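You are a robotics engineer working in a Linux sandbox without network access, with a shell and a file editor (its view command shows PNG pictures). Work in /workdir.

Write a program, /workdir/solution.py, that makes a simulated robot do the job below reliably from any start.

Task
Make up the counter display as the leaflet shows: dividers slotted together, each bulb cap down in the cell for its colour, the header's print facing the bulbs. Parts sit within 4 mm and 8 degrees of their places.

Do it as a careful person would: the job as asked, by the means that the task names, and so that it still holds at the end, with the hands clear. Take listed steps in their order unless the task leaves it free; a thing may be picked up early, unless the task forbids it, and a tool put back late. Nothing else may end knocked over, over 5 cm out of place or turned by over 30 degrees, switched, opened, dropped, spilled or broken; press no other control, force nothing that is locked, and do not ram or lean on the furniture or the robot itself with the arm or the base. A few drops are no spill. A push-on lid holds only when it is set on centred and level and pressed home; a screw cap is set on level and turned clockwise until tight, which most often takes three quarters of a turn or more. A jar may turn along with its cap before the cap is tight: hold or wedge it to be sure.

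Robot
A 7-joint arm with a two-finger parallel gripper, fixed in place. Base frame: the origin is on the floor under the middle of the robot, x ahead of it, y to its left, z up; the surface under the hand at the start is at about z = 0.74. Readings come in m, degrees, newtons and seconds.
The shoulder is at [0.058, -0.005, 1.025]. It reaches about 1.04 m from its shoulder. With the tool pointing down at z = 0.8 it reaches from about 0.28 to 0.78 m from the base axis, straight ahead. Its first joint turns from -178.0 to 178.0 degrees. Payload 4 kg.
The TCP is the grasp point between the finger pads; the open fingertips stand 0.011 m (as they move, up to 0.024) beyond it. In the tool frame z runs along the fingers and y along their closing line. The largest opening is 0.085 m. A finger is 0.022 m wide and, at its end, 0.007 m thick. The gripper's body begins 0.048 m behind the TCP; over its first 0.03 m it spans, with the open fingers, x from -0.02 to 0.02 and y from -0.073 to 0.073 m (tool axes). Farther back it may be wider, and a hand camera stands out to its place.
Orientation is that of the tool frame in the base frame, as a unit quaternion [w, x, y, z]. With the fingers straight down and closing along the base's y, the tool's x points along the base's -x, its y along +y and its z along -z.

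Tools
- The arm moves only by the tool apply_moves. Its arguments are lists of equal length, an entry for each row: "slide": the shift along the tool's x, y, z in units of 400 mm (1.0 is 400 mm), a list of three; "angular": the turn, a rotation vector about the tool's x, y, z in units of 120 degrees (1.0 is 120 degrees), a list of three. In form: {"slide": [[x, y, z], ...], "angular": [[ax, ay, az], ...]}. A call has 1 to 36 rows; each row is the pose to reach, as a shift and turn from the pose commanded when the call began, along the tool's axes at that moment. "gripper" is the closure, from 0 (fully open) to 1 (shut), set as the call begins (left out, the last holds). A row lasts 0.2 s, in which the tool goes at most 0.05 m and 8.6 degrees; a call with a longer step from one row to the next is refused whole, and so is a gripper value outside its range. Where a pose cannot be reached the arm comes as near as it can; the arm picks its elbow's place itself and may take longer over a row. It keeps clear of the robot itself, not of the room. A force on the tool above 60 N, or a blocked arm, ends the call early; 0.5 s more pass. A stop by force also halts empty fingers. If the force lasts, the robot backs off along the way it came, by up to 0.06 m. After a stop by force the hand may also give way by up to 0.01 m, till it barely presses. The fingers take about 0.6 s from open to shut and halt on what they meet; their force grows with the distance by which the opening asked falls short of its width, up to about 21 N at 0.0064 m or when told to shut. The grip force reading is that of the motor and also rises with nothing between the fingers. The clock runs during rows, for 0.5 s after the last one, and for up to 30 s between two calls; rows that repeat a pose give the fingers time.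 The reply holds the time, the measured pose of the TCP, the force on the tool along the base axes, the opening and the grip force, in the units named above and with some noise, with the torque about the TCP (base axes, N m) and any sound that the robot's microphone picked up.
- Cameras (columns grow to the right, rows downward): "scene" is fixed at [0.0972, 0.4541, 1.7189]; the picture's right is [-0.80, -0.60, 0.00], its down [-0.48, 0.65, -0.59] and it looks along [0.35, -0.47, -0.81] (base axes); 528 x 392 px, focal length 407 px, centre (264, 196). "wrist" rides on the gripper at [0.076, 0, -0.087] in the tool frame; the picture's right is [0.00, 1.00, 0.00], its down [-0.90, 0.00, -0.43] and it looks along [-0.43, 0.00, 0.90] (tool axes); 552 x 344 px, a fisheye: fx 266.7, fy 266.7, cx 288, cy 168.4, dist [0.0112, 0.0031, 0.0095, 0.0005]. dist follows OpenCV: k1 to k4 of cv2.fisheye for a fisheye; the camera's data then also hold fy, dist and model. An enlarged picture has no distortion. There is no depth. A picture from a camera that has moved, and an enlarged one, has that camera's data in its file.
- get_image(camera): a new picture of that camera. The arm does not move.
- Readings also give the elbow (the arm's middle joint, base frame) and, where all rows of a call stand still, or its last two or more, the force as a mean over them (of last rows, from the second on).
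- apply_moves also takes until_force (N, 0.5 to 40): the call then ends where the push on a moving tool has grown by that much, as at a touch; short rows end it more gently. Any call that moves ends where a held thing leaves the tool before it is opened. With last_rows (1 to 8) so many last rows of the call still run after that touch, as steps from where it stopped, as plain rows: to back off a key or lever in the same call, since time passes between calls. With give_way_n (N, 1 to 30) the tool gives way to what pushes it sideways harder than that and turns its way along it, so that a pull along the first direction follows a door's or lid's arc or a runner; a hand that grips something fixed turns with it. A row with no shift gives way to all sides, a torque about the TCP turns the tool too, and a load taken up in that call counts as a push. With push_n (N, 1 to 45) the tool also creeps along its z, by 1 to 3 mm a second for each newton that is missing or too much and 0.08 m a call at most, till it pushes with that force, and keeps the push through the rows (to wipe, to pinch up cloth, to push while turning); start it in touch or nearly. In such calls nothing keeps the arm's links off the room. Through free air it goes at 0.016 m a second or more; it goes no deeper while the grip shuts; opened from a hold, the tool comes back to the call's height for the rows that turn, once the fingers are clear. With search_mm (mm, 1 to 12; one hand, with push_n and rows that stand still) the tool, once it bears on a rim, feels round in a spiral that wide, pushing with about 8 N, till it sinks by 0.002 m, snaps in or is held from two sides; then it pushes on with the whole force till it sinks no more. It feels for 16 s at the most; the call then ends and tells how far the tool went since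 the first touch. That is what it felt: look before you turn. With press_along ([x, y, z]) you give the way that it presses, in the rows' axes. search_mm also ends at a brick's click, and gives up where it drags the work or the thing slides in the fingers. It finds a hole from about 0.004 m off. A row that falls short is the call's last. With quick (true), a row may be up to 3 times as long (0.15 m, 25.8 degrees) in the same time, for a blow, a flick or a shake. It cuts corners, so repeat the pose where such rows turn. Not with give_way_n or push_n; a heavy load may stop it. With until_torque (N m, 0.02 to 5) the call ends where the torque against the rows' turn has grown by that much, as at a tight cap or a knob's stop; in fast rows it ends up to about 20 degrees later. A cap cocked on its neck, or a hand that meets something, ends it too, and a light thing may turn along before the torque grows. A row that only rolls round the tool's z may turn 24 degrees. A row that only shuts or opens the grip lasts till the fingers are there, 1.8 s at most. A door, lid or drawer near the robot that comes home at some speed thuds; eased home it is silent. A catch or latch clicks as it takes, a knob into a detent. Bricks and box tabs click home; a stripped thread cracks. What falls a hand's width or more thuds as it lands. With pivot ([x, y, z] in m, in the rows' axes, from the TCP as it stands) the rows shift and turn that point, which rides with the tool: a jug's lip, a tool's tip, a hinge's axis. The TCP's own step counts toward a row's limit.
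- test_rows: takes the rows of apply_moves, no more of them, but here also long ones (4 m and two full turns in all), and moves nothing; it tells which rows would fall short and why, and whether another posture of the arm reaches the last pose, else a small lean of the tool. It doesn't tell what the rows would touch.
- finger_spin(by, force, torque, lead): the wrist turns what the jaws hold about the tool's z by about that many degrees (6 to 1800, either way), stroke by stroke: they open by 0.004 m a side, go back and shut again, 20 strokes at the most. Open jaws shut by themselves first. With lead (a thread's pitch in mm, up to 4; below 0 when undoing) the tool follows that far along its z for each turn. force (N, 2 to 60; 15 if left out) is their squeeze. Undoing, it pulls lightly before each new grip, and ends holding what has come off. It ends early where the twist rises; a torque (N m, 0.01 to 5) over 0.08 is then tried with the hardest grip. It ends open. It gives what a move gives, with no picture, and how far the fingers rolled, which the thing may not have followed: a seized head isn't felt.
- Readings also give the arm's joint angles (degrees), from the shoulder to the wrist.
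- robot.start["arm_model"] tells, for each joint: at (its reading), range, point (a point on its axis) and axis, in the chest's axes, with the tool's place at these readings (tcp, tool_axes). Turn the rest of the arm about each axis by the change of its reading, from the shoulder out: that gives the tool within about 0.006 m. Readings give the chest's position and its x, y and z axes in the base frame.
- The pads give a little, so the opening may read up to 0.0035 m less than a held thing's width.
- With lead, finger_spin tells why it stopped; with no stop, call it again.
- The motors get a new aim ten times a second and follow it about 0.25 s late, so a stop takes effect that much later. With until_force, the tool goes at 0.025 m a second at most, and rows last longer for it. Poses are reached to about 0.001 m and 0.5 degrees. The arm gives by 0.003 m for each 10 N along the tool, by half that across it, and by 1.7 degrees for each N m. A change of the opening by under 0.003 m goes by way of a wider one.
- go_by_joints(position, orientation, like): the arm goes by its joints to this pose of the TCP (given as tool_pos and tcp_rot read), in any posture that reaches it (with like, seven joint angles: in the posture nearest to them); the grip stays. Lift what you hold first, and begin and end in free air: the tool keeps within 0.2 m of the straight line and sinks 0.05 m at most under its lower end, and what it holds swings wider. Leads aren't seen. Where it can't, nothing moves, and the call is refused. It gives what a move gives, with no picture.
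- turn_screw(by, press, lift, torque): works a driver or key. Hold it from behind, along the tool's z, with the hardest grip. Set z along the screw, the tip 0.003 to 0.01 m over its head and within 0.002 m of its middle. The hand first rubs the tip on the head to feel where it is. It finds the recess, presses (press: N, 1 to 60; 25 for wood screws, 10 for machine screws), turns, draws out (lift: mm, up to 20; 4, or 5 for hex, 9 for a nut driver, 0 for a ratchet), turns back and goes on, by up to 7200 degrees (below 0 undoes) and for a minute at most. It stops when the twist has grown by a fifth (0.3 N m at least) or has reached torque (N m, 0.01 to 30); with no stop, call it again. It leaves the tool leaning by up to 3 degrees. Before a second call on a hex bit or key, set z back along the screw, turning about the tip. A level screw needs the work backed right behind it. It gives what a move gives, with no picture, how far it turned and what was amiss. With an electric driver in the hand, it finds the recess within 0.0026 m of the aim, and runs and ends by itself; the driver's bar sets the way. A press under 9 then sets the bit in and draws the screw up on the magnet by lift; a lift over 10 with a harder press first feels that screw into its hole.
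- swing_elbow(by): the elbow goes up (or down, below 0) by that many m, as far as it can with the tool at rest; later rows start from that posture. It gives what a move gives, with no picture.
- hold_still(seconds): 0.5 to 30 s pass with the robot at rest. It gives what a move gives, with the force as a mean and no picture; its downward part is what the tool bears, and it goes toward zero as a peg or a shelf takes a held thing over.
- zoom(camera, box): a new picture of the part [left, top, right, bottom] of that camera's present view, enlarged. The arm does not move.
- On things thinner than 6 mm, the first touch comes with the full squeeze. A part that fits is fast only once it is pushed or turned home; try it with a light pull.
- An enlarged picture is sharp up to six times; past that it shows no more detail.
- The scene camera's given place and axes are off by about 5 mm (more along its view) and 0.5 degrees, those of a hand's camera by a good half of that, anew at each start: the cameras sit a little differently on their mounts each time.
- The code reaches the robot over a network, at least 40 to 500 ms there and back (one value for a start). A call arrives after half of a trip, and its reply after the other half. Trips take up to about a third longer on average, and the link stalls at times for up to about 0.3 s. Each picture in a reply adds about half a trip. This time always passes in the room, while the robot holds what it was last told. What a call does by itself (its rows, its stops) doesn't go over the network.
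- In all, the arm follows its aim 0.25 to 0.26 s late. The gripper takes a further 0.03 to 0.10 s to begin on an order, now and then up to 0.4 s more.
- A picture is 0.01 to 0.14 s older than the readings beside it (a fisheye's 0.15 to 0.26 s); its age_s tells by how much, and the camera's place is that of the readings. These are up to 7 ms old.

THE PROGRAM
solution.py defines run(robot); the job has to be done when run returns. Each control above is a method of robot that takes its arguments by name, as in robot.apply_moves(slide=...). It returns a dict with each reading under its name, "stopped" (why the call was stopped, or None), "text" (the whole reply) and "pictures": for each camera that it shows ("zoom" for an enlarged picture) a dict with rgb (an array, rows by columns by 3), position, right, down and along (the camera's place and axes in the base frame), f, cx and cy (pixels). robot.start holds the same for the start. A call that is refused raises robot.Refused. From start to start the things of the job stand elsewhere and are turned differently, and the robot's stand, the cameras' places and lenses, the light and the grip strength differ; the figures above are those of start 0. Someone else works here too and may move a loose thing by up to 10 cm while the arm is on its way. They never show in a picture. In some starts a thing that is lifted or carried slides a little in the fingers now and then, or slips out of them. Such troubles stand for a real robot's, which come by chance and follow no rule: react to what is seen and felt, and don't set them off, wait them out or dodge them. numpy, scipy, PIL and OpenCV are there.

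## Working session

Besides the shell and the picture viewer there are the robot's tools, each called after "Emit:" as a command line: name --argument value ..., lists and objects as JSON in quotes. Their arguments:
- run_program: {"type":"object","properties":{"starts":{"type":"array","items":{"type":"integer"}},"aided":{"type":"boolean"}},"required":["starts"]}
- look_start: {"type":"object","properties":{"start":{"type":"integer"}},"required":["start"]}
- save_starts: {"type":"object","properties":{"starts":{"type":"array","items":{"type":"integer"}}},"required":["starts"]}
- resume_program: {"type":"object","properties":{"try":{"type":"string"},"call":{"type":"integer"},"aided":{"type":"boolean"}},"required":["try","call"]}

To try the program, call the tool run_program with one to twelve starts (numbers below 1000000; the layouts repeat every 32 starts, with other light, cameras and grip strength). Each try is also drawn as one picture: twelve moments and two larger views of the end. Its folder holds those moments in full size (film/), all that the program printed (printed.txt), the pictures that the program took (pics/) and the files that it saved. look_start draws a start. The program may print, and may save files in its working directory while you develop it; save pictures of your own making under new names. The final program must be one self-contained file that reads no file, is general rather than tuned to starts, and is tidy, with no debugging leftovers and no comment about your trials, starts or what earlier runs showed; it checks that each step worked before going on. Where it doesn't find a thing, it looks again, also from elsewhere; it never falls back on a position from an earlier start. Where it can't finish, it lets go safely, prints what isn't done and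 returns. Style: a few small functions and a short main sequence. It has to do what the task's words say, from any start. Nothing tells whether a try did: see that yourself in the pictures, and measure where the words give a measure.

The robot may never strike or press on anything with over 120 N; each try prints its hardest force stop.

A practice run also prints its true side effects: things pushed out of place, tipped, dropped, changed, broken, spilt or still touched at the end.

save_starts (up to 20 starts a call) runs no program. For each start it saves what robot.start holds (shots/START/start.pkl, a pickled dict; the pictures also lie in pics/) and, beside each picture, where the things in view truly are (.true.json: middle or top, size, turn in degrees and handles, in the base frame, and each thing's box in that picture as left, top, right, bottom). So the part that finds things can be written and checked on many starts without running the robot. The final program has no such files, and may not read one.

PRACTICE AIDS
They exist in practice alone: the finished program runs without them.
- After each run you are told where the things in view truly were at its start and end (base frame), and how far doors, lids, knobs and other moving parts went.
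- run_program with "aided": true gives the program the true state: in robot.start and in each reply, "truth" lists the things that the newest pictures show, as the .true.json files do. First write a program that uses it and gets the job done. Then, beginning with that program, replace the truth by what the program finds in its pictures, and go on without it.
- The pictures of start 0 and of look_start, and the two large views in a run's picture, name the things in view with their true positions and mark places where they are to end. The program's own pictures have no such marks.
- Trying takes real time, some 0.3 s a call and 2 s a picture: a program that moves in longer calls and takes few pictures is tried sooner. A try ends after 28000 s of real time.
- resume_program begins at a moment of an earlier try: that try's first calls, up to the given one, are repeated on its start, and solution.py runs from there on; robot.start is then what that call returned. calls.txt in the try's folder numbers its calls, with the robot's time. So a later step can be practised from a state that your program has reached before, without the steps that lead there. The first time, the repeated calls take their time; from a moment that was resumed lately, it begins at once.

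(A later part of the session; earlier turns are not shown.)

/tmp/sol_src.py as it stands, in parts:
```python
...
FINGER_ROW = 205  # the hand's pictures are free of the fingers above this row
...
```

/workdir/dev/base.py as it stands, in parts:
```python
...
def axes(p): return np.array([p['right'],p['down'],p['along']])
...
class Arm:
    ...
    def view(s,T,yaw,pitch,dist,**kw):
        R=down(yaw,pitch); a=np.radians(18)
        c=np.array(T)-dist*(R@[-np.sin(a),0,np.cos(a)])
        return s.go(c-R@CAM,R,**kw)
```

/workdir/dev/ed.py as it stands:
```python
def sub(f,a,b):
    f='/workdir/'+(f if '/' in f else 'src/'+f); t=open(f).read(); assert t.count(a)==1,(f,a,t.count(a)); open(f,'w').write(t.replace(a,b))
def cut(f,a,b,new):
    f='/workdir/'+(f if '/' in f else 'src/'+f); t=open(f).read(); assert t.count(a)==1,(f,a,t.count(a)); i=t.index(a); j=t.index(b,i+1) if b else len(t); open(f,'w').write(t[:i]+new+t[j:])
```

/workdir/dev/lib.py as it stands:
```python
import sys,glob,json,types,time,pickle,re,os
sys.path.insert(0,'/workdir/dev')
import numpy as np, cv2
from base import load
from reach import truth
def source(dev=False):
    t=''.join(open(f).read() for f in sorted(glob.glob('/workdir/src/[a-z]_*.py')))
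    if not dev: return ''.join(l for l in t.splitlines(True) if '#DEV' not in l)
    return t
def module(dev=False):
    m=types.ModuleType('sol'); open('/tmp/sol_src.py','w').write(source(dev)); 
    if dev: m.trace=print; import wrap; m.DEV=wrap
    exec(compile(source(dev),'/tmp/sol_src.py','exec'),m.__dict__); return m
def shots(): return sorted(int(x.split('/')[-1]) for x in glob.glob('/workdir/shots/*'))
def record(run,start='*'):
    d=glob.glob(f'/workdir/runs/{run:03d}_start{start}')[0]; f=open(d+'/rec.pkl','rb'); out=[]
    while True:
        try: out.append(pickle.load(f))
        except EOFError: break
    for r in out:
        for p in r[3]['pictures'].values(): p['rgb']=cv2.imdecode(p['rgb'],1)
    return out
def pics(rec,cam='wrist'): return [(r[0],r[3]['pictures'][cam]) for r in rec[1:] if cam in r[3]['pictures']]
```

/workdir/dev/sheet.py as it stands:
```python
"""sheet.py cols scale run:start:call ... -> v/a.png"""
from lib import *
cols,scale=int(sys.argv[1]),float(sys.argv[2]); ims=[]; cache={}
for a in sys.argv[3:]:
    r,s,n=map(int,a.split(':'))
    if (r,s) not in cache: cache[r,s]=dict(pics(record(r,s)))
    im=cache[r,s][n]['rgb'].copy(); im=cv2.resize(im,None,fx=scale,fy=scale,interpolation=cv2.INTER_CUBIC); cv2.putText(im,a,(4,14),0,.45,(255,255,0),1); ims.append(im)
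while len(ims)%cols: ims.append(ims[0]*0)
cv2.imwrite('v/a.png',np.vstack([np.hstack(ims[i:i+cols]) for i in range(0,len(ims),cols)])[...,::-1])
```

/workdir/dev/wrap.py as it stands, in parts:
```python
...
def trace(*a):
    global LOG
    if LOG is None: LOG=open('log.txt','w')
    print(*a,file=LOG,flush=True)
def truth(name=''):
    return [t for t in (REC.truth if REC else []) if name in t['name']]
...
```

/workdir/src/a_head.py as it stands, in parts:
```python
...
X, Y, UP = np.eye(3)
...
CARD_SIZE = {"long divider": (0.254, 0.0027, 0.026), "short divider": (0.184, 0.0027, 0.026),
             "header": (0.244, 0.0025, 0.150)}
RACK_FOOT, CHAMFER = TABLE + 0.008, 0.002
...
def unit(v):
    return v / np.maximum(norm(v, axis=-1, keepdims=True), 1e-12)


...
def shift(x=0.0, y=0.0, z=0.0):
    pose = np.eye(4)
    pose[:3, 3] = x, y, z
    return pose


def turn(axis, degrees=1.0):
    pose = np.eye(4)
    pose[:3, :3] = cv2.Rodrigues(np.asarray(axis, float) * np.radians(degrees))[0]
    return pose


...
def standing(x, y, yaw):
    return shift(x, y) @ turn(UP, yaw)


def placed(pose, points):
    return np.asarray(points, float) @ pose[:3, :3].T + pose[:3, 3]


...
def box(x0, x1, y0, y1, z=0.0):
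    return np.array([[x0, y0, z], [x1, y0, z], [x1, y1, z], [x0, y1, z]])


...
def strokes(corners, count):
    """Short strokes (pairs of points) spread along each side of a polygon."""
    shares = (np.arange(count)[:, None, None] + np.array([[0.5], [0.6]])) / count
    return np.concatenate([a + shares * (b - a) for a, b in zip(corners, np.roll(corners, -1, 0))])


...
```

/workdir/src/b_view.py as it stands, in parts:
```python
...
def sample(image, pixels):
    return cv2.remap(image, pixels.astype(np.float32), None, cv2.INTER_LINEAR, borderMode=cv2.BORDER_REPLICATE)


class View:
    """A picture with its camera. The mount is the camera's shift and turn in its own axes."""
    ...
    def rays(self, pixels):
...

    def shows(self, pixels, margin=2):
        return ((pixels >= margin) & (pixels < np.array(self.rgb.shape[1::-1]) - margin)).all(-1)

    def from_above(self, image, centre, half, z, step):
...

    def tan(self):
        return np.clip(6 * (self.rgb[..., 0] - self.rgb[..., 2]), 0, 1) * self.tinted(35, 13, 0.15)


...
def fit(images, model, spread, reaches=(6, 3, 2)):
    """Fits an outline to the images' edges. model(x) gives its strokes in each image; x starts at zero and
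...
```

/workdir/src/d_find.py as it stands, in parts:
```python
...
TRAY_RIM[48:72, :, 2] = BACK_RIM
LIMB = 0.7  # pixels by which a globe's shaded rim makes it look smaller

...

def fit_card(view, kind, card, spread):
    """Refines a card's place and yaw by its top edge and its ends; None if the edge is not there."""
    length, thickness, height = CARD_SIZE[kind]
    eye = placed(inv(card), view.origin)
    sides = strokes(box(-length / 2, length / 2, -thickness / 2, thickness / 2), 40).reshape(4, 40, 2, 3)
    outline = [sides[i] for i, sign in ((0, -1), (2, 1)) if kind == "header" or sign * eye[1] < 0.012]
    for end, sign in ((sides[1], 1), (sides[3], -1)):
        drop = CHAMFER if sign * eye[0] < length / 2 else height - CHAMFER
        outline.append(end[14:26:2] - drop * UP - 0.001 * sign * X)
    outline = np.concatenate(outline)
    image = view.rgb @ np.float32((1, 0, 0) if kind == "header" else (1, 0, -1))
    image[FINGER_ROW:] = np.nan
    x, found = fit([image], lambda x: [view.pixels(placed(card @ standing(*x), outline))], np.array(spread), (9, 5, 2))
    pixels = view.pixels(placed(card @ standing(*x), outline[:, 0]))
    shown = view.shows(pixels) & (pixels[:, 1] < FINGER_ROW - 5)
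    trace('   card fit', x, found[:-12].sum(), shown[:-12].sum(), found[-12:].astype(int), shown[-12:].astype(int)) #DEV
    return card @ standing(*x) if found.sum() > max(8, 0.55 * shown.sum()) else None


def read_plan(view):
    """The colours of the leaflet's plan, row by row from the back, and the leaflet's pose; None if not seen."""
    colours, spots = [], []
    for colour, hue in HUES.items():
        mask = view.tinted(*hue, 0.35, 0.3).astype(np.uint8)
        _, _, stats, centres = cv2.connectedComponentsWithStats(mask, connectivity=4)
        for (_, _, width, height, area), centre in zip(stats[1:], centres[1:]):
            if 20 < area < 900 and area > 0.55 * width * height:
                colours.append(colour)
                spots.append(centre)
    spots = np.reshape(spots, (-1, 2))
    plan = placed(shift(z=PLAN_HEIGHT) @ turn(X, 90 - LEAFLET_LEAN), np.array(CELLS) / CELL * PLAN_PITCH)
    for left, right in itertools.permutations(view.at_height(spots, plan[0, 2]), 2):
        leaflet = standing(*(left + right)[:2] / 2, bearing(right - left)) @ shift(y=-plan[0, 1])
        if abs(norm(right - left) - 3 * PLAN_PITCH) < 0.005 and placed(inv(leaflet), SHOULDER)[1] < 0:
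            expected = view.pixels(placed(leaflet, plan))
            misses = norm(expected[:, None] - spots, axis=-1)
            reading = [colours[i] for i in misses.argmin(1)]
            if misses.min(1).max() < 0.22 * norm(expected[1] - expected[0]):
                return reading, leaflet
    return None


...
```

```bash
cd /workdir && cat dev/wrap.py dev/mock.py dev/x_scan.py dev/reach.py dev/base.py; ls runs | tail -20; ls runs/015_start9; nproc
```

```text
import cv2,pickle,sys,time,numpy as np
np.set_printoptions(precision=4,suppress=True,linewidth=200)
LOG=None; REC=None
def trace(*a):
    global LOG
    if LOG is None: LOG=open('log.txt','w')
    print(*a,file=LOG,flush=True)
def truth(name=''):
    return [t for t in (REC.truth if REC else []) if name in t['name']]
class Rec:
    def __init__(s,robot):
        global REC; REC=s
        s._r=robot; s.start=robot.start; s.Refused=robot.Refused; s.n=0; s.f=open('rec.pkl','wb'); s._save('start',{},robot.start); s.truth=robot.start.get('truth',[]); s.t0=time.time()
    def _save(s,name,kw,r):
        q={k:v for k,v in r.items() if k!='pictures'}; q['pictures']={c:{k:(v if k!='rgb' else cv2.imencode('.png',v)[1]) for k,v in p.items()} for c,p in r.get('pictures',{}).items()}
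        pickle.dump((s.n,name,kw,q),s.f); s.f.flush()
    def __getattr__(s,name):
        f=getattr(s._r,name)
        def call(**kw):
            r=f(**kw); s.n+=1; s._save(name,kw,r)
            if r.get('truth'): s.truth=r['truth']
            extra=[x for x in r['text'].split('\n') if x.split(':')[0] not in ('clock','tool_pos','tcp_rot','force','torque','gripper_width','grip_force','joint angles','elbow','chest position','chest axes','mean force','truth') and 'joints allow' not in x and x.strip()]
            o={k:(round(v,3) if isinstance(v,float) else v) for k,v in kw.items() if k not in('slide','angular')}
            if 'slide' in kw: o['rows']=len(kw['slide'])
            trace(f"  #{s.n} {name} {o} t={r.get('clock')} p={r.get('tool_pos')} F={r.get('force')} T={r.get('torque')} w={r.get('gripper_width')} g={r.get('grip_force')} j={[round(x) for x in r.get('joint angles',[])]}",r.get('stopped') or '',' | '.join(extra)[:300])
            return r
        return call
def near(name,p):
    T=truth(name)
    return min(T,key=lambda t:np.linalg.norm(np.array(t['centre'])-p)) if T else None
def card(c,kind):
    if c is None: return
    h=0.075 if kind=='header' else 0.013; m=c[:3,3]-c[:3,2]*h; t=near(kind,m)
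    if t: trace('   TRUE card err mm',np.round((np.array(t['centre'])-m)@c[:3,:3]*1000,1),'yaw',round((t['yaw']-np.degrees(np.arctan2(c[1,0],c[0,0]))+90)%180-90,1),'tilt',t['tilt'])
def bulb(c,seen,found):
    t=near('bulb',c-[0,0,0.014])
    if t: g=np.array(t['centre'])+[0,0,0.014]; trace('   TRUE bulb err mm fit',np.round((g-c)*1000,1),'high',np.round((g-seen)*1000,1),'found',round(found,2),'tilt',t['tilt'])
def held(tool,h,seen):
    c=tool@h; t=near('',c[:3,3]-[0,0,0.014] if h[2,3]>-1 else 0)
    for name,dz in (('divider',0.013),('header',0.075),('bulb',0.014)):
        m=c[:3,3]-c[:3,2]*dz; t=near(name,m)
        if t and np.linalg.norm(np.array(t['centre'])-m)<0.02:
            trace('   TRUE held',name,'moved in hand mm (tool axes)',np.round((np.array(t['centre'])-m)@tool[:3,:3]*1000,1),'left after look',None if seen is None else np.round((np.array(t['centre'])-seen[:3,3]+seen[:3,2]*dz)@tool[:3,:3]*1000,1),'tilt',t['tilt'])
"""Plans offline on true layouts: reach, grips and travel paths, with a kinematic stand-in for the robot."""
from lib import *
from scipy.spatial.transform import Rotation as Rot
S=module(True); globals().update({k:v for k,v in vars(S).items() if not k.startswith('__') and k!='truth'})
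class Fake:
    def __init__(s,start):
        s.start=start; s.P=shift(*start['tool_pos']); s.P[:3,:3]=Rot.from_quat(np.roll(start['tcp_rot'],-1)).as_matrix(); s.w=0.085; s.j=start['joint angles'][6]+180; s.bad=[]; s.rows=0
    def apply_moves(s,slide,angular,gripper=None,**kw):
        assert len(slide)<=36; last=np.eye(4)
        if gripper is not None: assert 0<=gripper<=1; s.w=0.085*(1-gripper)
        for a,b in zip(slide,angular):
            T=shift(*np.array(a)*.4)@turn(b,120); d=inv(last)@T; last=T; s.rows+=1
            assert norm(d[:3,3])<=0.05 and norm(turn_of(d))<=8.6,(norm(d[:3,3]),norm(turn_of(d)))
            tw=twist(s.P@T)
            if tw is None: s.bad.append('reach')
            else:
                s.j+=wrap(tw-s.j)
                if not -12<s.j<372: s.bad.append('twist%d'%s.j)
        s.P=s.P@last
        return dict(tool_pos=s.P[:3,3],tcp_rot=np.roll(Rot.from_matrix(s.P[:3,:3]).as_quat(),1),gripper_width=s.w,stopped=None,**{'joint angles':[0]*6+[s.j-180]})
def bench_of(s):
    T=truth(s); f=Fake(pickle.load(open(f'/workdir/shots/{s}/start.pkl','rb'))); b=Bench(Arm(f))
    t=[t for t in T if 'tray' in t['name']][0]; h=[t for t in T if 'header' in t['name']][0]
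    b.tray=standing(*t['centre'][:2],t['yaw'])@shift(0,-0.0039); b.rack=standing(*h['centre'][:2],h['yaw'])@shift(0,-0.125)
    b.loose=[(t['name'].split()[0],np.array(t['centre'])+[0,0,0.014]) for t in T if 'bulb' in t['name'] and t['tilt']<20]
    return f,b
if __name__=='__main__':
  for s in map(int,sys.argv[1:]):
    f,b=bench_of(s); L=[]; S.trace=lambda *a:L.append(a); t0=time.time(); top=0.788
    for slot,seat in ((0.042,shift(0,.031,top)),(0.084,shift(0,-.031,top)),(0.0,shift(-CELL,0,top)@turn(UP,90)),(-.042,shift(0,0,top)@turn(UP,90)),(-.084,shift(CELL,0,top)@turn(UP,90)),(0.125,shift(0,HEADER_SLOT,0.894))):
        try: grip,lean,place=plan_card_grip(b,slot,seat)
        except Unfinished as e: print('  ',e); b.slots.remove(slot); continue
        pick=b.card(slot)@lean@grip; a=b.arm; a.load=np.zeros((0,3))
        a.travel(viewpoint(b.card(slot)[:3,3],0.27,np.clip(twist(pick),25,335))); a.travel(pick@shift(z=-.045),CARD_GAP); a.line(pick); a.line(shift(z=.03)@pick); a.load=placed(inv(grip),card_outline(RACK_SLOTS[slot])); a.travel(shift(z=0.07)@b.tray@place@grip)
        b.slots.remove(slot); b.seated.append(card_solid(RACK_SLOTS[slot],seat,0))
    print(s,' | '.join('%d,%d,p%d,r%d:%d'%(l[1][0]*1000,l[1][1],l[1][2],l[1][3],l[2]) for l in L if l[0]=='GRIP'),sorted(set(f.bad))[:3],f.rows,'%.0fs'%(time.time()-t0))


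def run(robot):
    arm=Arm(robot); R=arm.pose.copy(); R[:3,3]=0
    def at(x,y,z): return shift(x,y,z)@R
    cx,cy=0.6093,0.0900
    def tr():
        arm.robot.get_image(camera='wrist'); b=DEV.near('bulb',arm.measured[:3,3]); t=DEV.truth('tray')[0]
        return b['centre'],b['tilt'],t['centre'],t['yaw']
    for dx,dy in [(0,0),(1,0),(2,0),(3,0),(-1,0),(-2,0),(-3,0),(0,1),(0,2),(0,3),(0,-1),(0,-2),(0,-3)]:
        arm.line(at(cx+dx/1000,cy+dy/1000,0.832)); a=arm.measured[:3,3].copy()
        arm.feel(at(cx+dx/1000,cy+dy/1000,0.803),5.0)
        print(dx,dy,((a[:2]-[cx,cy])*1000).round(1),((arm.measured[:3,3]-[cx,cy,0.81])*1000).round(1),tr() if dx in(0,3,-3) and dy in(0,3,-3) else '')
        arm.line(shift(z=0.832-arm.pose[2,3])@arm.pose)
    for dx,dy in [(3,0),(0,-4)]:
        arm.line(at(cx+dx/1000,cy+dy/1000,0.832)); arm.feel(at(cx+dx/1000,cy+dy/1000,0.803),3.0)
        r=robot.apply_moves(slide=[[0,0,0]]*4,angular=[[0,0,0]]*4,push_n=8,search_mm=5); arm._read(r); arm.pose=arm.measured
        print('search',dx,dy,((arm.measured[:3,3]-[cx,cy,0.81])*1000).round(1),r['stopped'],r['clock'],tr()); print(r['text'][-500:] if 0 else '')
        arm.line(shift(z=0.832-arm.pose[2,3])@arm.pose)
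import sys; sys.path.insert(0,'/workdir/dev')
from base import *
S=np.array([0.06,0,1.025]); U,F,L=0.4208,0.3143,0.3096
def truth(s):
    T={}
    for c in ('scene','wrist'):
        for t in json.load(open(f'/workdir/shots/{s}/pics/000_{c}.true.json'))['things']: T[(t['name'],tuple(t['centre']))]=t
    return list(T.values())
def reach(p,z,dmax=0.728):
    W=p-L*z; v=W-S; d=np.linalg.norm(v)
    if d>dmax or d<0.27: return False
    e=v/d; up=np.array([0,0,1.])-e*e[2]; up/=np.linalg.norm(up)
    a=(U*U-F*F+d*d)/(2*d); E=S+a*e+np.sqrt(U*U-a*a)*up
    return np.degrees(np.arccos((W-E)@z/F))<114
def runs(v):
    v=list(v)
    return '-' if not v else f'{v[0]}..{v[-1]}'
if __name__=='__main__':
  for s in range(32):
    T=truth(s); tr=[t for t in T if 'tray' in t['name']][0]; h=[t for t in T if 'header' in t['name']][0]
    Rh=rz(h['yaw']); Rt=rz(tr['yaw']); hc=np.array(h['centre']); tc=np.array(tr['centre']); tc[:2]-=Rt[:2,1]*0.0039
    out=f"{s:2d} rel {((tr['yaw']-h['yaw']+180)%360-180):5.0f} d {np.linalg.norm((hc-S)[:2]):.2f} {np.linalg.norm((tc-S)[:2]):.2f} "
    for off in (0,0.06,0.11):
        pk=[];pl=[]
        for p in range(-60,95,5):
            z=-np.array([np.sin(np.radians(p)),0,np.cos(np.radians(p))])
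            if all(reach(np.r_[hc[:2],0.89+dz]+Rh@[off,0,0],Rh@z) for dz in (0,0.035)): pk.append(p)
            if all(reach(np.r_[tc[:2],0.886+dz]+Rt@[off,0.098,0],Rt@z) for dz in (0,0.065)): pl.append(p)
        both=sorted(set(pk)&set(pl),key=abs)
        out+=f"| H{int(off*1000)} {runs(pk):8s} {runs(pl):8s} {str(both[0]) if both else 'NONE':4s}"
    for k,off in ((0.081,0),(0.039,0.095),(0.039,-0.095),(0.123,0)):
        pk=[p for p in range(-60,65,5) if all(reach(np.r_[hc[:2],0.785+dz]+Rh@[off,-k,0],Rh@-np.array([np.sin(np.radians(p)),0,np.cos(np.radians(p))])) for dz in (0,0.03))]
        out+=f" | {runs(pk):8s}"
    print(out)
import numpy as np, json, cv2, pickle
from scipy.spatial.transform import Rotation as Rot
np.set_printoptions(precision=4,suppress=True,linewidth=160)
def rot_of(q): return Rot.from_quat([q[1],q[2],q[3],q[0]]).as_matrix()
def rz(a): return Rot.from_euler('z',a,degrees=True).as_matrix()
def ry(a): return Rot.from_euler('y',a,degrees=True).as_matrix()
def rx(a): return Rot.from_euler('x',a,degrees=True).as_matrix()
def down(yaw,pitch=0): return rz(yaw)@np.diag([-1.,1,-1])@ry(pitch)
CAM=np.array([0.076,0,-0.087])
def load(path):
    d=json.load(open(path[:-4]+'.json')); d={k:(np.array(v) if isinstance(v,list) else v) for k,v in d.items()}
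    d['rgb']=cv2.imread(path)[:,:,::-1].copy(); return d
def axes(p): return np.array([p['right'],p['down'],p['along']])
def project(p,P):
    c=(np.atleast_2d(P)-p['position'])@axes(p).T
    if p.get('model')=='fisheye':
        r=np.hypot(c[:,0],c[:,1]); t=np.arctan2(r,c[:,2]); k=p['dist']
        td=t*(1+k[0]*t**2+k[1]*t**4+k[2]*t**6+k[3]*t**8); xy=c[:,:2]*(td/np.maximum(r,1e-9))[:,None]
    else: xy=c[:,:2]/c[:,2:]
    return xy*p['f']+[p['cx'],p['cy']]
def rays(p,uv):
    xy=(np.atleast_2d(uv)-[p['cx'],p['cy']])/p['f']
    if p.get('model')=='fisheye':
        td=np.hypot(*xy.T); t=td.copy(); k=p['dist']
        for _ in range(10): t=td/(1+k[0]*t**2+k[1]*t**4+k[2]*t**6+k[3]*t**8)
        c=np.c_[xy*(np.sin(t)/np.maximum(td,1e-9))[:,None],np.cos(t)]
    else: c=np.c_[xy,np.ones(len(xy))]
    c=c@axes(p); return c/np.linalg.norm(c,axis=1)[:,None]
def on_z(p,uv,z):
    d=rays(p,uv); return p['position']+d*((z-p['position'][2])/d[:,2])[:,None]
class Arm:
    def __init__(s,robot):
        s.r=robot; s.last=robot.start
    @property
    def p(s): return np.array(s.last['tool_pos'])
    @property
    def R(s): return rot_of(s.last['tcp_rot'])
    def go(s,p,R,step=0.045,hold=1,**kw):
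        p=np.array(p,float)
        d=s.R.T@(p-s.p); rv=Rot.from_matrix(s.R.T@R).as_rotvec(degrees=True)
        n=int(max(1,np.ceil(np.linalg.norm(d)/step),np.ceil(np.linalg.norm(rv)/8)))
        f=np.r_[np.arange(1,n+1)/n,[1]*hold]
        s.last=s.r.apply_moves(slide=[list(d*k/0.4) for k in f],angular=[list(rv*k/120) for k in f],**kw)
        l=s.last
        print('t',l['clock'],'err mm',np.round((s.p-p)*1000,1),'deg',np.round(Rot.from_matrix(s.R@R.T).as_rotvec(degrees=True),2),'F',l['force'],'T',l['torque'],'w',l['gripper_width'],l['grip_force'],'j',l['joint angles'],l['stopped'],[x for x in l['text'].split('\n') if x.split(':')[0] not in ('clock','tool_pos','tcp_rot','force','torque','gripper_width','grip_force','joint angles','elbow','chest position','chest axes') and 'joints allow' not in x])
        return s.last
    def cam(s):
        R=s.R; a=0.4456
        return dict(position=s.p+R@CAM,right=R[:,1],down=R@[-np.cos(a),0,-np.sin(a)],along=R@[-np.sin(a),0,np.cos(a)],f=266.7,cx=288,cy=168.4,model='fisheye',dist=[0.0112,0.0031,0.0095,0.0005])
    def zoom(s,P,half):
        u,v=project(s.cam(),np.array(P,float))[0]
        box=[int(max(0,u-half)),int(max(0,v-half)),int(min(552,u+half)),int(min(344,v+half))]
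        r=s.r.zoom(camera='wrist',box=box); print('zoom',box,r['text']); return r['pictures']['zoom']
    def view(s,T,yaw,pitch,dist,**kw):
        R=down(yaw,pitch); a=np.radians(18)
        c=np.array(T)-dist*(R@[-np.sin(a),0,np.cos(a)])
        return s.go(c-R@CAM,R,**kw)
010_start1
011_start14
011_start2
011_start24
011_start3
011_start5
012_start0
013_start0
014_start0
014_start3
014_start4
014_start5
015_start10
015_start11
015_start3
015_start4
015_start6
015_start7
015_start8
015_start9
calls.txt
film
film.png
log.txt
pics
printed.txt
rec.pkl
solution.py
2
```

View /workdir/start0/pics/000_scene.png

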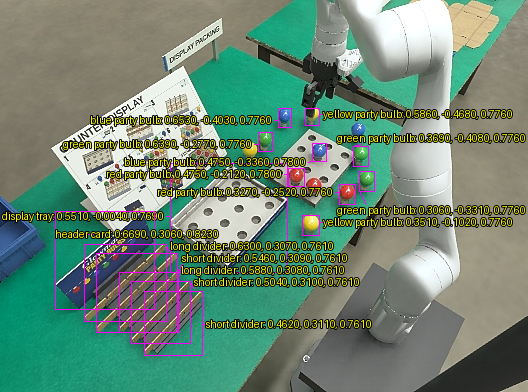

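```bash
cd /workdir && for s in 4 9 10 11; do echo == $s; n=$(grep -n "GRIP" runs/015_start$s/log.txt | tail -1 | cut -d: -f1); tail -n +$((n-12)) runs/015_start$s/log.txt | grep -o "^  #[0-9]* get_image" | tr -d '\n'; echo; done; tail -n 60 runs/015_start9/log.txt | sed -e 's/ j=\[[^]]*\]//' -e 's/ T=\[[^]]*\]//' | cut -c1-220
```

```text
== 4
  #262 get_image  #264 get_image  #269 get_image  #271 get_image  #274 get_image  #277 get_image
== 9
  #260 get_image  #262 get_image  #267 get_image  #276 get_image  #278 get_image  #280 get_image  #283 get_image
== 10
  #253 get_image  #255 get_image  #260 get_image  #262 get_image  #264 get_image  #266 get_image  #268 get_image  #270 get_image  #273 get_image
== 11
  #265 get_image  #267 get_image  #272 get_image  #274 get_image  #277 get_image  #280 get_image  #282 get_image  #285 get_image  #288 get_image  #290 get_image  #293 get_image  #296 get_image  #298 get_image  #301 get_image  #304 get_image  #306 get_image
   TRUE held bulb moved in hand mm (tool axes) [ 0.9  0.2 -0.7] left after look [ 0.9  0.2 -0.7] tilt 0
  #253 apply_moves {'until_force': 4.0, 'rows': 13} t=596.5 p=[0.4085, 0.2397, 0.8308] F=[-0.1, 1.0, -0.4] w=0.0446 g=27.7  
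  #254 apply_moves {'rows': 2} t=597.6 p=[0.4082, 0.2397, 0.8306] F=[0.6, -0.6, -0.6] w=0.0446 g=27.8  
  #255 apply_moves {'until_force': 6.0, 'rows': 6} t=599.8 p=[0.4073, 0.2391, 0.809] F=[-0.7, -0.8, -0.4] w=0.0446 g=27.8 stopped in row 6: the force on the tool changed by as much as was asked; the commanded pose now li
   short of seat 0.00024819634202311036
  #256 apply_moves {'gripper': 0.412, 'rows': 1} t=600.9 p=[0.4073, 0.2391, 0.8089] F=[0.1, 0.4, 0.0] w=0.0503 g=0.1  
  #257 apply_moves {'rows': 5} t=602.6 p=[0.4082, 0.2389, 0.8594] F=[0.7, -0.2, -0.5] w=0.0503 g=0.0  
GRIP (np.float64(0.04799999999999997), 180, 0, 6, 0) 7.507787380534463
  #258 apply_moves {'rows': 20} t=607.4 p=[0.2507, 0.6359, 1.0703] F=[0.7, 0.7, -0.1] w=0.0503 g=0.0  
  #259 apply_moves {'rows': 3} t=608.7 p=[0.2368, 0.6485, 1.0729] F=[-0.3, 0.6, -0.6] w=0.0503 g=0.1  
  #260 get_image {'camera': 'wrist'} t=None p=None F=None T=None w=None g=None  taken
   card fit [-0.0023 -0.0001  0.0975] 49 72 [0 0 0 0 0 0 1 1 1 1 1 1] [0 0 0 0 0 0 1 1 1 1 1 1]
   rack 0.48991853
GRIP (np.float64(0.04799999999999997), 180, 0, 6, 0) 7.5150912477449054
  #261 apply_moves {'gripper': 0.776, 'rows': 7} t=611.8 p=[0.3113, 0.6579, 0.9532] F=[0.6, 0.5, -0.1] w=0.0193 g=0.1  
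  #262 get_image {'camera': 'wrist'} t=None p=None F=None T=None w=None g=None  taken
   card fit [-0.      0.0004 -0.345 ] 27 28 [0 0 0 0 0 0 0 0 0 0 0 0] [1 1 1 1 1 1 0 0 0 0 0 0]
   TRUE card err mm [ 3.7  3.7 -0. ] yaw 0.2 tilt 3
  #263 apply_moves {'until_force': 4.0, 'rows': 9} t=614.7 p=[0.3152, 0.6613, 0.9091] F=[0.3, 0.0, 0.0] w=0.0193 g=0.1  
  #264 apply_moves {'gripper': 1.0, 'rows': 1} t=615.8 p=[0.3142, 0.6613, 0.9091] F=[-0.3, -0.8, 0.4] w=0.0029 g=22.1  
  #265 apply_moves {'rows': 7} t=617.9 p=[0.315, 0.6619, 0.9384] F=[0.1, 0.1, 0.0] w=0.0024 g=22.0  
  #266 apply_moves {'rows': 13} t=621.3 p=[0.5039, 0.3679, 0.9898] F=[-0.1, -0.6, -0.2] w=0.0024 g=22.3  
  #267 get_image {'camera': 'wrist'} t=None p=None F=None T=None w=None g=None  taken
   tray fit [-0.0002  0.001   0.0774] [(12, 13), (23, 24), (13, 15), (5, 6), (15, 43)]
   card fit [ 0.0079  0.0002 -0.1138] 10 22 [1 1 1 1 1 1 0 0 0 0 0 0] [1 1 1 1 1 1 0 0 0 0 0 0]
   held [ 0.0079  0.0002 -0.    ] tray [-0.0002  0.001 ]
   TRUE held header moved in hand mm (tool axes) [4.1 1.  0.7] left after look [-3.7  1.2  0.7] tilt 0
  #268 apply_moves {'rows': 5} t=623.5 p=[0.4765, 0.3953, 0.9882] F=[-0.3, 0.0, 0.4] w=0.0024 g=22.6  
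  #269 apply_moves {'until_force': 4.0, 'rows': 6} t=625.5 p=[0.4764, 0.395, 0.9621] F=[0.5, -0.1, -0.4] w=0.0024 g=22.2  
  #270 apply_moves {'rows': 2} t=626.6 p=[0.4764, 0.3941, 0.9627] F=[-0.9, -0.2, -1.1] w=0.0024 g=22.5  
  #271 apply_moves {'rows': 2} t=627.7 p=[0.4753, 0.3945, 0.9628] F=[-0.2, -0.1, -1.3] w=0.0024 g=22.6  
  #272 apply_moves {'until_force': 6.0, 'rows': 13} t=629.8 p=[0.4753, 0.3949, 0.9415] F=[-0.6, -0.1, 0.4] w=0.0024 g=22.2 stopped in row 7: the force on the tool changed by as much as was asked; the commanded pose now l
   short of seat 0.03733498197667662
  #273 apply_moves {'push_n': 7.0, 'search_mm': 4, 'press_along': [np.float64(-0.0), np.float64(-0.0), np.float64(0.9999999999999999)], 'rows': 3} t=636.1 p=[0.4753, 0.3945, 0.916] F=[-0.7, -0.3, 1.0] w=0.0024 g=22.1 sto
  #274 apply_moves {'rows': 4} t=637.6 p=[0.4754, 0.3951, 0.9308] F=[-0.5, 0.4, 0.9] w=0.0024 g=22.1  
  #275 apply_moves {'rows': 7} t=639.8 p=[0.498, 0.3752, 0.9875] F=[-1.2, 0.7, -0.4] w=0.0024 g=22.6  
  #276 get_image {'camera': 'wrist'} t=None p=None F=None T=None w=None g=None  taken
   tray fit [-0.0001 -0.0006  0.162 ] [(14, 14), (22, 24), (15, 15), (4, 7), (12, 42)]
   card fit [ 0.0001  0.001  -0.3023] 10 22 [0 0 0 0 0 0 0 0 0 0 0 0] [1 1 1 1 1 1 0 0 0 0 0 0]
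   held None tray None
   TRUE held header moved in hand mm (tool axes) [-5.3  0.6  0.5] left after look None tilt 1
  #277 apply_moves {'rows': 7} t=642.5 p=[0.3728, 0.354, 1.0086] F=[-0.3, 0.7, -0.2] w=0.0024 g=21.7  
  #278 get_image {'camera': 'wrist'} t=None p=None F=None T=None w=None g=None  taken
   tray fit [-0.0006 -0.0006 -0.133 ] [(24, 24), (7, 7), (22, 22), (16, 21), (5, 31)]
   tray fit [ 0.005  -0.0019 -2.55  ] [(8, 14), (0, 2), (0, 23), (2, 24), (5, 75)]
   tray fit [0.0052 0.0022 3.3406] [(2, 18), (0, 0), (0, 4), (3, 19), (8, 57)]
   tray fit [-0.0079  0.0002 -1.1175] [(0, 20), (3, 21), (3, 14), (1, 1), (7, 70)]
  #279 apply_moves {'rows': 5} t=646.1 p=[0.3824, 0.3464, 1.0682] F=[-0.5, 1.0, -0.4] w=0.0024 g=22.2  
  #280 get_image {'camera': 'wrist'} t=None p=None F=None T=None w=None g=None  taken
   tray fit [-0.0001 -0.0005 -0.1251] [(24, 24), (24, 24), (24, 24), (20, 21), (6, 30)]
   tray fit [-0.0051  0.0051 -1.3093] [(1, 6), (3, 9), (0, 24), (0, 24), (14, 38)]
   tray fit [-0.0067  0.001   3.3056] [(2, 8), (0, 0), (0, 18), (1, 15), (5, 64)]
   tray fit [-0.0041  0.0042  0.2217] [(2, 20), (0, 0), (0, 9), (0, 16), (10, 92)]
  #281 apply_moves {'rows': 18} t=652.3 p=[0.3801, 0.3492, 1.0678] F=[0.4, 0.2, -0.2] w=0.0024 g=22.3  
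  #282 apply_moves {'rows': 9} t=654.8 p=[0.3787, 0.35, 1.0684] F=[0.4, -0.6, -0.2] w=0.0024 g=22.1  
  #283 get_image {'camera': 'wrist'} t=None p=None F=None T=None w=None g=None  taken
   tray fit [-0.0006  0.0001 -0.14  ] [(22, 24), (23, 24), (24, 24), (24, 24), (3, 23)]
   tray fit [ 0.0006  0.0042 -0.0256] [(0, 5), (0, 4), (0, 20), (0, 0), (11, 40)]
   tray fit [-0.0057 -0.0028  4.4447] [(1, 17), (1, 4), (0, 23), (0, 4), (24, 53)]
   tray fit [0.0002 0.0009 0.7065] [(1, 9), (0, 20), (0, 24), (1, 22), (10, 117)]
```

```bash
cd /workdir && PYTHONPATH=$PYTHONPATH python dev/sheet.py 3 1 15:9:260 15:9:262 15:9:267 15:9:280 15:4:262 15:4:264 15:4:269 15:10:253 15:10:255 15:10:260 15:11:265 15:11:272
```

```text
(no output)
```

View /workdir/v/a.png

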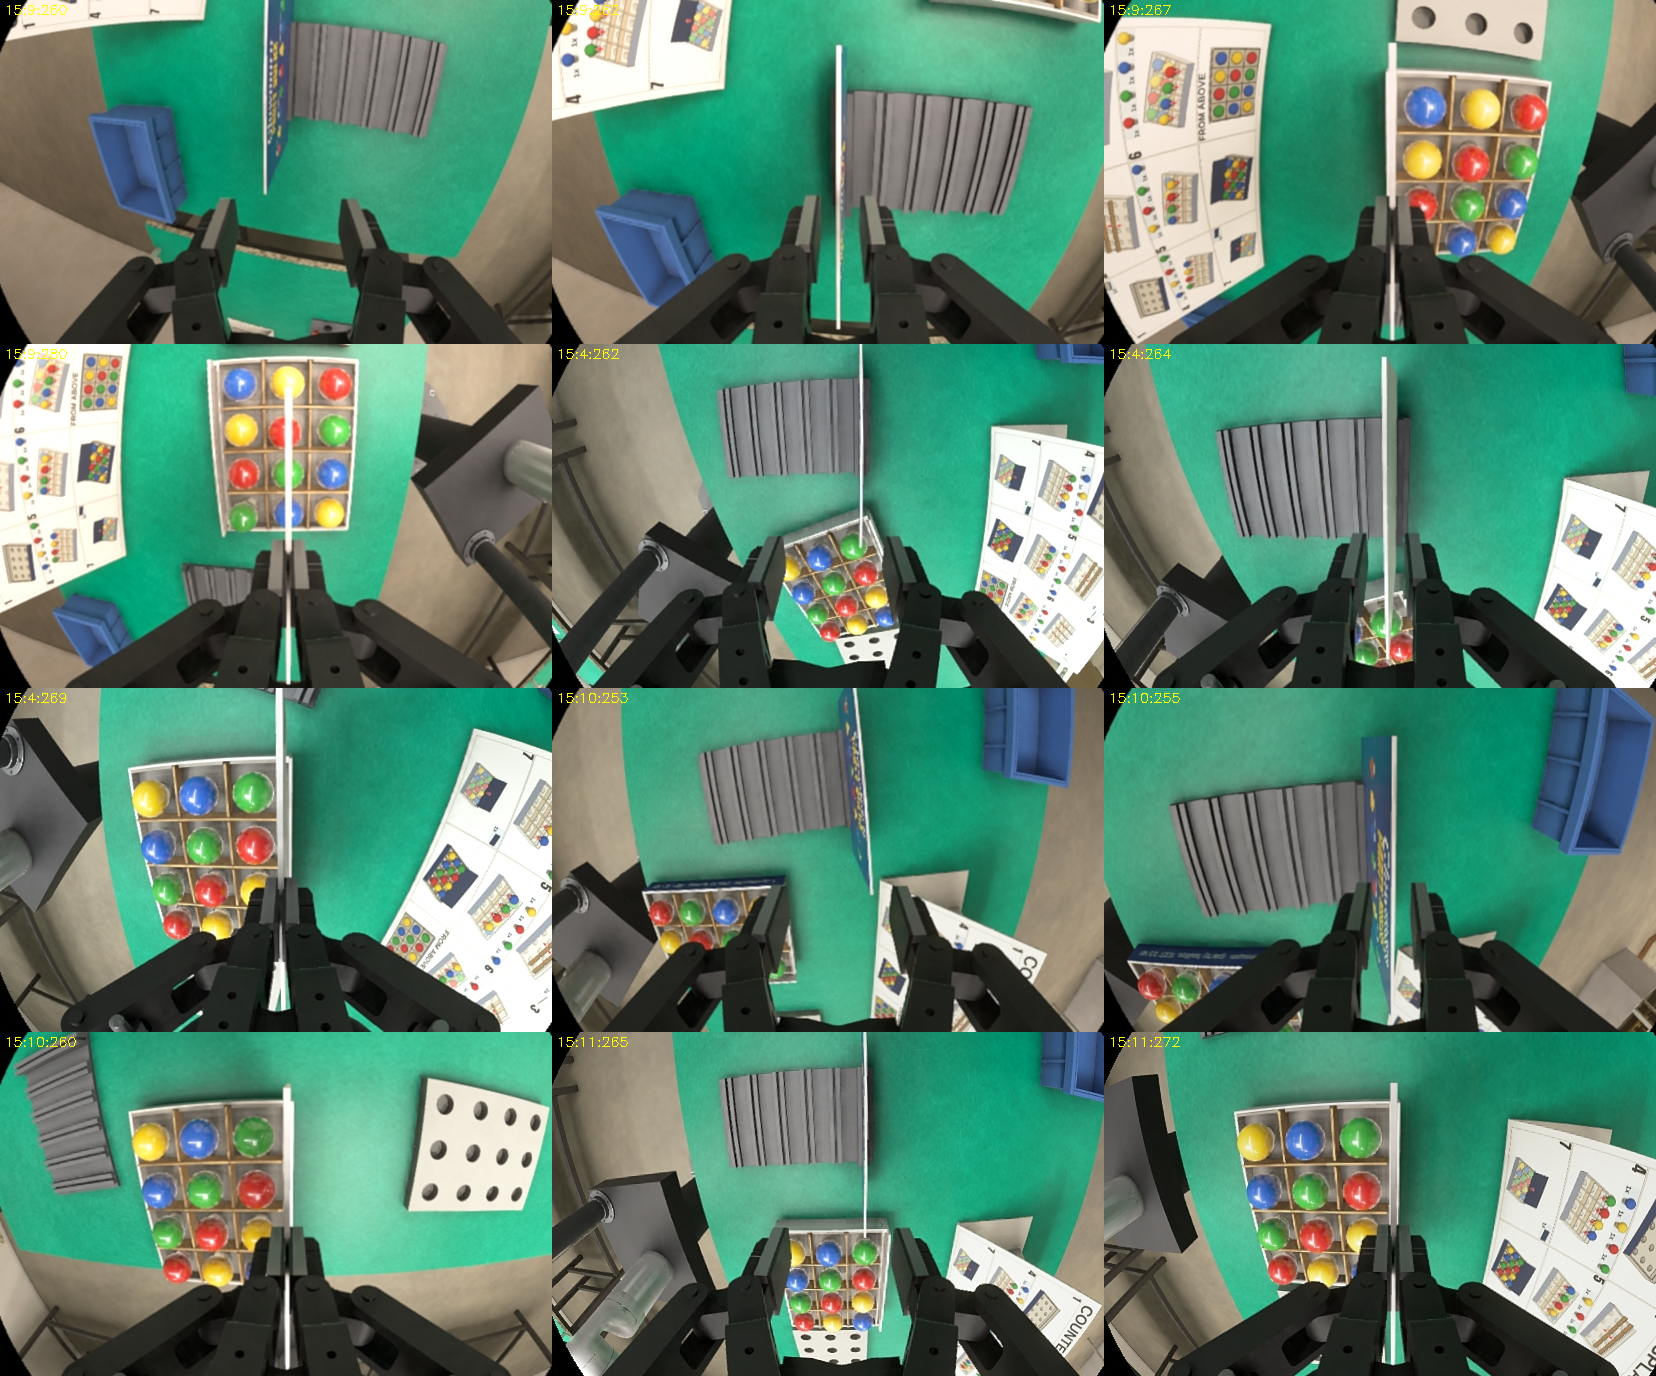

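```bash
cd /workdir && cat > /tmp/e.py <<'EOF'
import sys; sys.path.insert(0,'/workdir/dev')
from ed import *
cut('d_find.py','def fit_card(','def read_plan(','''def fit_card(view, kind, card, spread=(0.01, 3)):
    """Refines a card's place across its length, and its yaw, by its top edge; None if the edge is not there."""
    length, thickness, _ = CARD_SIZE[kind]
    sides = strokes(box(-length / 2, length / 2, -thickness / 2, thickness / 2), 40).reshape(4, 40, 2, 3)
    across = placed(inv(card), view.origin)[1]
    outline = np.concatenate([sides[i] for i, sign in ((0, -1), (2, 1)) if kind == "header" or sign * across < 0.012])
    x, found = fit([view.card_tone(kind)], lambda x: [view.pixels(placed(card @ standing(0, *x), outline))],
                   np.array(spread), (12, 5, 2))
    shown = view.shows(view.pixels(placed(card @ standing(0, *x), outline[:, 0])), 2, FINGER_ROW - 5)
    trace('   card fit', x, found.sum(), shown.sum()) #DEV
    return card @ standing(0, *x) if found.sum() > max(8, 0.5 * shown.sum()) else None


def fit_ends(view, kind, card):
    """Refines a card's place along its length by where its edge stops; None if neither end stands out."""
    length, _, height = CARD_SIZE[kind]
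    image, offsets, found = view.card_tone(kind), np.arange(-0.028, 0.028, 0.00025), []
    for sign in (1, -1):
        beyond = sign * placed(inv(card), view.origin)[0] > length / 2
        line = np.outer(length / 2 + offsets, sign * X) - (height - CHAMFER if beyond else CHAMFER) * UP
        pixels = view.pixels(placed(card, line))
        shown = view.shows(pixels, 2, FINGER_ROW - 2)
        if shown.sum() < 60 or (beyond and kind == "header"):
            continue
        tones, places = sample(image, pixels[None, shown])[0], offsets[shown]
        inside = np.median(tones[:30])
        end = places[np.cumsum(tones - 0.55 * inside).argmax()]
        outside = tones[(places > end + 0.002) & (places < end + 0.007)]
        trace('   end', sign, beyond, round(end * 1000, 1), inside, outside.mean() if len(outside) else None) #DEV
        if inside > 0.1 and end > places[20] and len(outside) > 4 and outside.mean() < 0.35 * inside:
            found.append(sign * (end + END_BLUR))
    return card @ shift(np.mean(found)) if found and np.ptp(found) < 0.005 else None


''')
sub('d_find.py','LIMB = 0.7','END_BLUR = 0.0\nLIMB = 0.7')
sub('b_view.py','''    def shows(self, pixels, margin=2):
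        return ((pixels >= margin) & (pixels < np.array(self.rgb.shape[1::-1]) - margin)).all(-1)
''','''    def shows(self, pixels, margin=2, rows=None):
        return ((pixels >= margin) & (pixels < (self.rgb.shape[1] - margin, rows or len(self.rgb) - margin))).all(-1)
''')
sub('b_view.py','''    def tan(self):''','''    def card_tone(self, kind):
        """An image in which the edge of such a card is bright."""
        image = self.rgb @ np.float32((1, 0, 0) if kind == "header" else (1, 0, -1))
        image[FINGER_ROW:] = np.nan
        return image

    def tan(self):''')
EOF
python /tmp/e.py
cat > dev/t_card.py <<'EOF'
"""Card fits on recorded aided views against the truth."""
from lib import *
S=module(True); globals().update({k:v for k,v in vars(S).items() if not k.startswith('__') and k!='truth'})
rng=np.random.default_rng(0)
def mount_of(d):
    l=[l for l in open(d+'/log.txt') if l.startswith('TRAY')][-1]; return np.array(re.findall(r'\[(.*?)\]',l)[-1].split(),float)
rows=[]
for d in sorted(glob.glob('runs/01[45]_start*')):
    run,s=int(d[5:8]),int(d.split('start')[1]); rec=record(run,s); mount=mount_of(d)
    L=open(d+'/log.txt').read().split('\n'); calls={}
    for l in L:
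        m=re.match(r'  #(\d+)',l)
        if m: n=int(m[1])
        else: calls.setdefault(n if 'n' in dir() else 0,[]).append(l)
    for r in rec:
        t=' '.join(calls.get(r[0],[]))
        if 'card fit' not in t or 'wrist' not in r[3]['pictures']: continue
        stage='high' if '  rack' in t else 'held' if 'held' in t else 'low'
        v=View(r[3]['pictures']['wrist'],mount); T=[x for x in r[3]['truth'] if 'divider' in x['name'] or 'header' in x['name']]
        aim=v.origin+unit(v.rays(np.array([288.,120])))*(0.27 if stage=='high' else 0.13)
        tcp=v.origin+v.axes[2]*0.11+v.axes[1]*0.03
        p=aim if stage=='high' else tcp
        def top(x): return np.array(x['centre'])+[0,0,0.075 if 'header' in x['name'] else 0.013]
        x=min(T,key=lambda x:norm((top(x)-p)*[1,1,1]) if stage=='high' else abs((top(x)-p)@turn(UP,x['yaw'])[:3,1])+0.5*abs(top(x)[2]-p[2]))
        kind='header' if 'header' in x['name'] else x['name']; true=shift(*top(x))@turn(UP,x['yaw'])
        g=true@standing(rng.uniform(-.008,.008),rng.uniform(-.003,.003),rng.uniform(-1,1))
        out=[]; S.trace=lambda *a:out.append(a)
        c=fit_card(v,kind,g); e=None if c is None else fit_ends(v,kind,c)
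        err=None if e is None else (inv(true)@e)[:2,3]*1000
        rows.append((stage,kind,np.nan if e is None else err[0]*np.sign([a for a in out if 'end' in a[0]][0][1])))
        if e is None or abs(err[0])>1.5 or kind=='header': print(run,s,r[0],stage,kind,'tilt',x['tilt'],None if e is None else err.round(1),[[round(float(q),2) if q is not None else None for q in a[1:]] for a in out if 'end' in a[0]],[a[2:] for a in out if 'fit' in a[0]])
for st in ('high','low','held'):
    for k in CARD_SIZE:
        a=np.array([r[2] for r in rows if r[:2]==(st,k)]); print(st,k,len(a),'none',np.isnan(a).sum(),'mean %.2f sd %.2f'%(np.nanmean(a),np.nanstd(a)))
EOF
python dev/t_card.py 2>&1 | sed 's/np.int64//g' | tail -70
```

```text
15 4 17 high long divider tilt 0 [-2.3 -0.1] [[1.0, 0.0, -2.0, 0.15, -0.1]] [((44), (70))]
15 4 19 low long divider tilt 0 [ 2.1 -0.3] [[-1.0, 1.0, 1.0, 0.25, -0.2]] [((30), (30))]
15 4 24 held long divider tilt 4 [ 1.8 -0.1] [[-1.0, 0.0, 1.0, 0.29, -0.09]] [((20), (20))]
15 4 34 low long divider tilt 0 [1.8 0.5] [[-1.0, 0.0, -9.5, 0.27, -0.25]] [((15), (17))]
15 4 47 low long divider tilt 0 None [] [((0), (0))]
15 4 73 high short divider tilt 0 None [[1.0, 0.0, -12.7, 0.13, -0.03], [-1.0, 0.0, 4.3, 0.18, -0.17]] [((51), (80))]
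15 4 262 high header tilt 3 None [[1.0, 0.0, -0.2, 0.88, None]] [((72), (70))]
15 4 264 low header tilt 3 [ 0.5 -5.1] [[-1.0, 0.0, -6.7, 0.95, 0.27]] [((38), (40))]
15 4 269 held header tilt 0 None [[-1.0, 0.0, -7.0, 0.98, None]] [((28), (28))]
15 6 16 high long divider tilt 0 None [] [((35), (70))]
15 6 18 low long divider tilt 0 [-2.7  0.4] [[1.0, 1.0, -3.0, 0.26, -0.18]] [((26), (26))]
15 6 30 held long divider tilt 4 None [] [((8), (18))]
15 6 52 high long divider tilt 0 None [[1.0, 0.0, -8.5, 0.15, None]] [((36), (70))]
15 6 54 low long divider tilt 4 None [] [((0), (0))]
15 6 59 held long divider tilt 1 [2.1 0.9] [[-1.0, 1.0, -3.7, 0.3, -0.05]] [((18), (20))]
15 6 67 high short divider tilt 0 None [] [((40), (80))]
15 6 69 high short divider tilt 0 [3.3 1.5] [[1.0, 0.0, -13.5, 0.09, -0.09], [-1.0, 0.0, 4.5, 0.15, -0.15]] [((39), (40))]
15 6 71 low long divider tilt 0 None [] [((0), (0))]
15 6 82 held short divider tilt 0 [ 1.5 -0.5] [[-1.0, 1.0, 6.3, 0.32, -0.01]] [((19), (24))]
15 7 16 high long divider tilt 0 [-5.   0.7] [[1.0, 0.0, -7.7, 0.12, 0.03]] [((35), (68))]
15 7 18 low long divider tilt 0 [2.7 0.2] [[-1.0, 1.0, -0.7, 0.27, -0.18]] [((30), (28))]
15 7 23 held long divider tilt 1 [ 1.6 -0.3] [[-1.0, 1.0, 1.5, 0.29, -0.02]] [((17), (20))]
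15 7 30 high long divider tilt 0 None [[1.0, 0.0, -3.2, 0.17, -0.11], [-1.0, 0.0, -2.7, 0.2, -0.17]] [((39), (40))]
15 7 32 low long divider tilt 0 [ 2.2 -0.6] [[-1.0, 0.0, -6.5, 0.28, -0.23]] [((15), (15))]
15 7 44 high short divider tilt 0 None [] [((40), (80))]
15 7 46 high short divider tilt 0 None [] [((40), (80))]
15 7 48 low short divider tilt 0 [ 2.2 -0.6] [[-1.0, 1.0, 1.3, 0.29, -0.16]] [((42), (40))]
15 7 60 high short divider tilt 0 None [] [((39), (80))]
15 7 62 high short divider tilt 0 None [] [((39), (80))]
15 7 77 high short divider tilt 0 None [] [((40), (80))]
15 7 79 high short divider tilt 0 None [] [((39), (80))]
15 7 81 high short divider tilt 0 None [[1.0, 0.0, 4.0, 0.19, -0.06], [-1.0, 0.0, -10.5, 0.13, -0.09]] [((39), (40))]
15 7 84 low short divider tilt 0 [ 1.9 -0.9] [[-1.0, 0.0, -3.5, 0.31, -0.16]] [((42), (42))]
15 8 16 high short divider tilt 0 None [] [((40), (80))]
15 8 18 high short divider tilt 0 None [] [((40), (80))]
15 8 20 high short divider tilt 0 None [[1.0, 0.0, -5.2, 0.23, -0.04], [-1.0, 0.0, -1.2, 0.27, -0.06]] [((40), (40))]
15 8 22 low short divider tilt 0 [ 3.5 -0.6] [[-1.0, 1.0, -2.7, 0.33, -0.05]] [((30), (28))]
15 8 27 held short divider tilt 0 None [[-1.0, 1.0, -3.0, 0.33, 0.15]] [((11), (16))]
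15 8 33 high short divider tilt 0 [-3.2  0.1] [[1.0, 0.0, -2.0, 0.3, -0.04], [-1.0, 0.0, -2.2, 0.29, -0.04]] [((40), (40))]
15 8 35 low short divider tilt 0 None [[-1.0, 1.0, 4.3, 0.1, -0.11]] [((12), (11))]
15 8 37 high short divider tilt 0 None [] [((39), (80))]
15 8 41 low short divider tilt 0 None [[-1.0, 1.0, 0.3, 0.09, -0.11]] [((13), (12))]
15 8 43 high short divider tilt 0 None [] [((40), (80))]
15 8 45 high short divider tilt 0 None [[1.0, 0.0, -2.7, 0.21, -0.03], [-1.0, 0.0, -4.0, 0.26, -0.06]] [((40), (40))]
15 8 47 low short divider tilt 0 [ 1.9 -1.2] [[-1.0, 1.0, -7.0, 0.11, -0.13]] [((14), (14))]
15 8 49 high short divider tilt 0 None [] [((39), (80))]
15 8 51 high short divider tilt 0 None [[1.0, 0.0, -7.5, 0.17, -0.03], [-1.0, 0.0, 1.0, 0.27, -0.07]] [((39), (40))]
15 8 53 low short divider tilt 0 None [[-1.0, 1.0, 1.8, 0.08, -0.12]] [((14), (13))]
15 9 17 high long divider tilt 0 [-2.3  0.9] [[1.0, 0.0, -6.7, 0.18, -0.01]] [((37), (68))]
15 9 19 low long divider tilt 0 [1.7 0.2] [[-1.0, 0.0, -7.2, 0.37, -0.21]] [((30), (30))]
15 9 30 high long divider tilt 0 [-1.9 -0.5] [[1.0, 0.0, -7.7, 0.2, -0.11]] [((37), (37))]
15 9 43 high short divider tilt 0 None [] [((40), (80))]
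15 9 59 high short divider tilt 0 None [] [((39), (80))]
15 9 61 high short divider tilt 0 None [[1.0, 0.0, 3.5, 0.25, -0.05], [-1.0, 0.0, -9.2, 0.22, -0.08]] [((39), (40))]
15 9 63 low long divider tilt 0 None [] [((0), (0))]
15 9 77 high short divider tilt 0 None [] [((39), (80))]
15 9 79 high short divider tilt 0 None [[1.0, 0.0, -4.2, 0.24, -0.06], [-1.0, 0.0, -2.0, 0.25, -0.07]] [((40), (40))]
15 9 260 high header tilt 3 [-2.1 -3.5] [[-1.0, 0.0, -4.5, 0.75, 0.11]] [((56), (74))]
15 9 262 low header tilt 3 [-0.4 -4. ] [[1.0, 0.0, 0.0, 0.99, 0.23]] [((30), (30))]
15 9 267 held header tilt 0 [-1.4  1. ] [[1.0, 0.0, -5.5, 0.99, 0.2]] [((13), (22))]
15 9 276 held header tilt 1 None [] [((9), (20))]
high long divider 19 none 8 mean -2.65 sd 1.45
high short divider 53 none 30 mean 0.08 sd 1.34
high header 4 none 3 mean 2.12 sd 0.00
low long divider 23 none 6 mean -1.83 sd 0.54
low short divider 31 none 8 mean -1.70 sd 0.89
low header 4 none 1 mean -0.76 sd 0.44
held long divider 21 none 1 mean -1.32 sd 0.49
held short divider 35 none 1 mean -1.01 sd 0.58
held header 10 none 9 mean -1.43 sd 0.00
```

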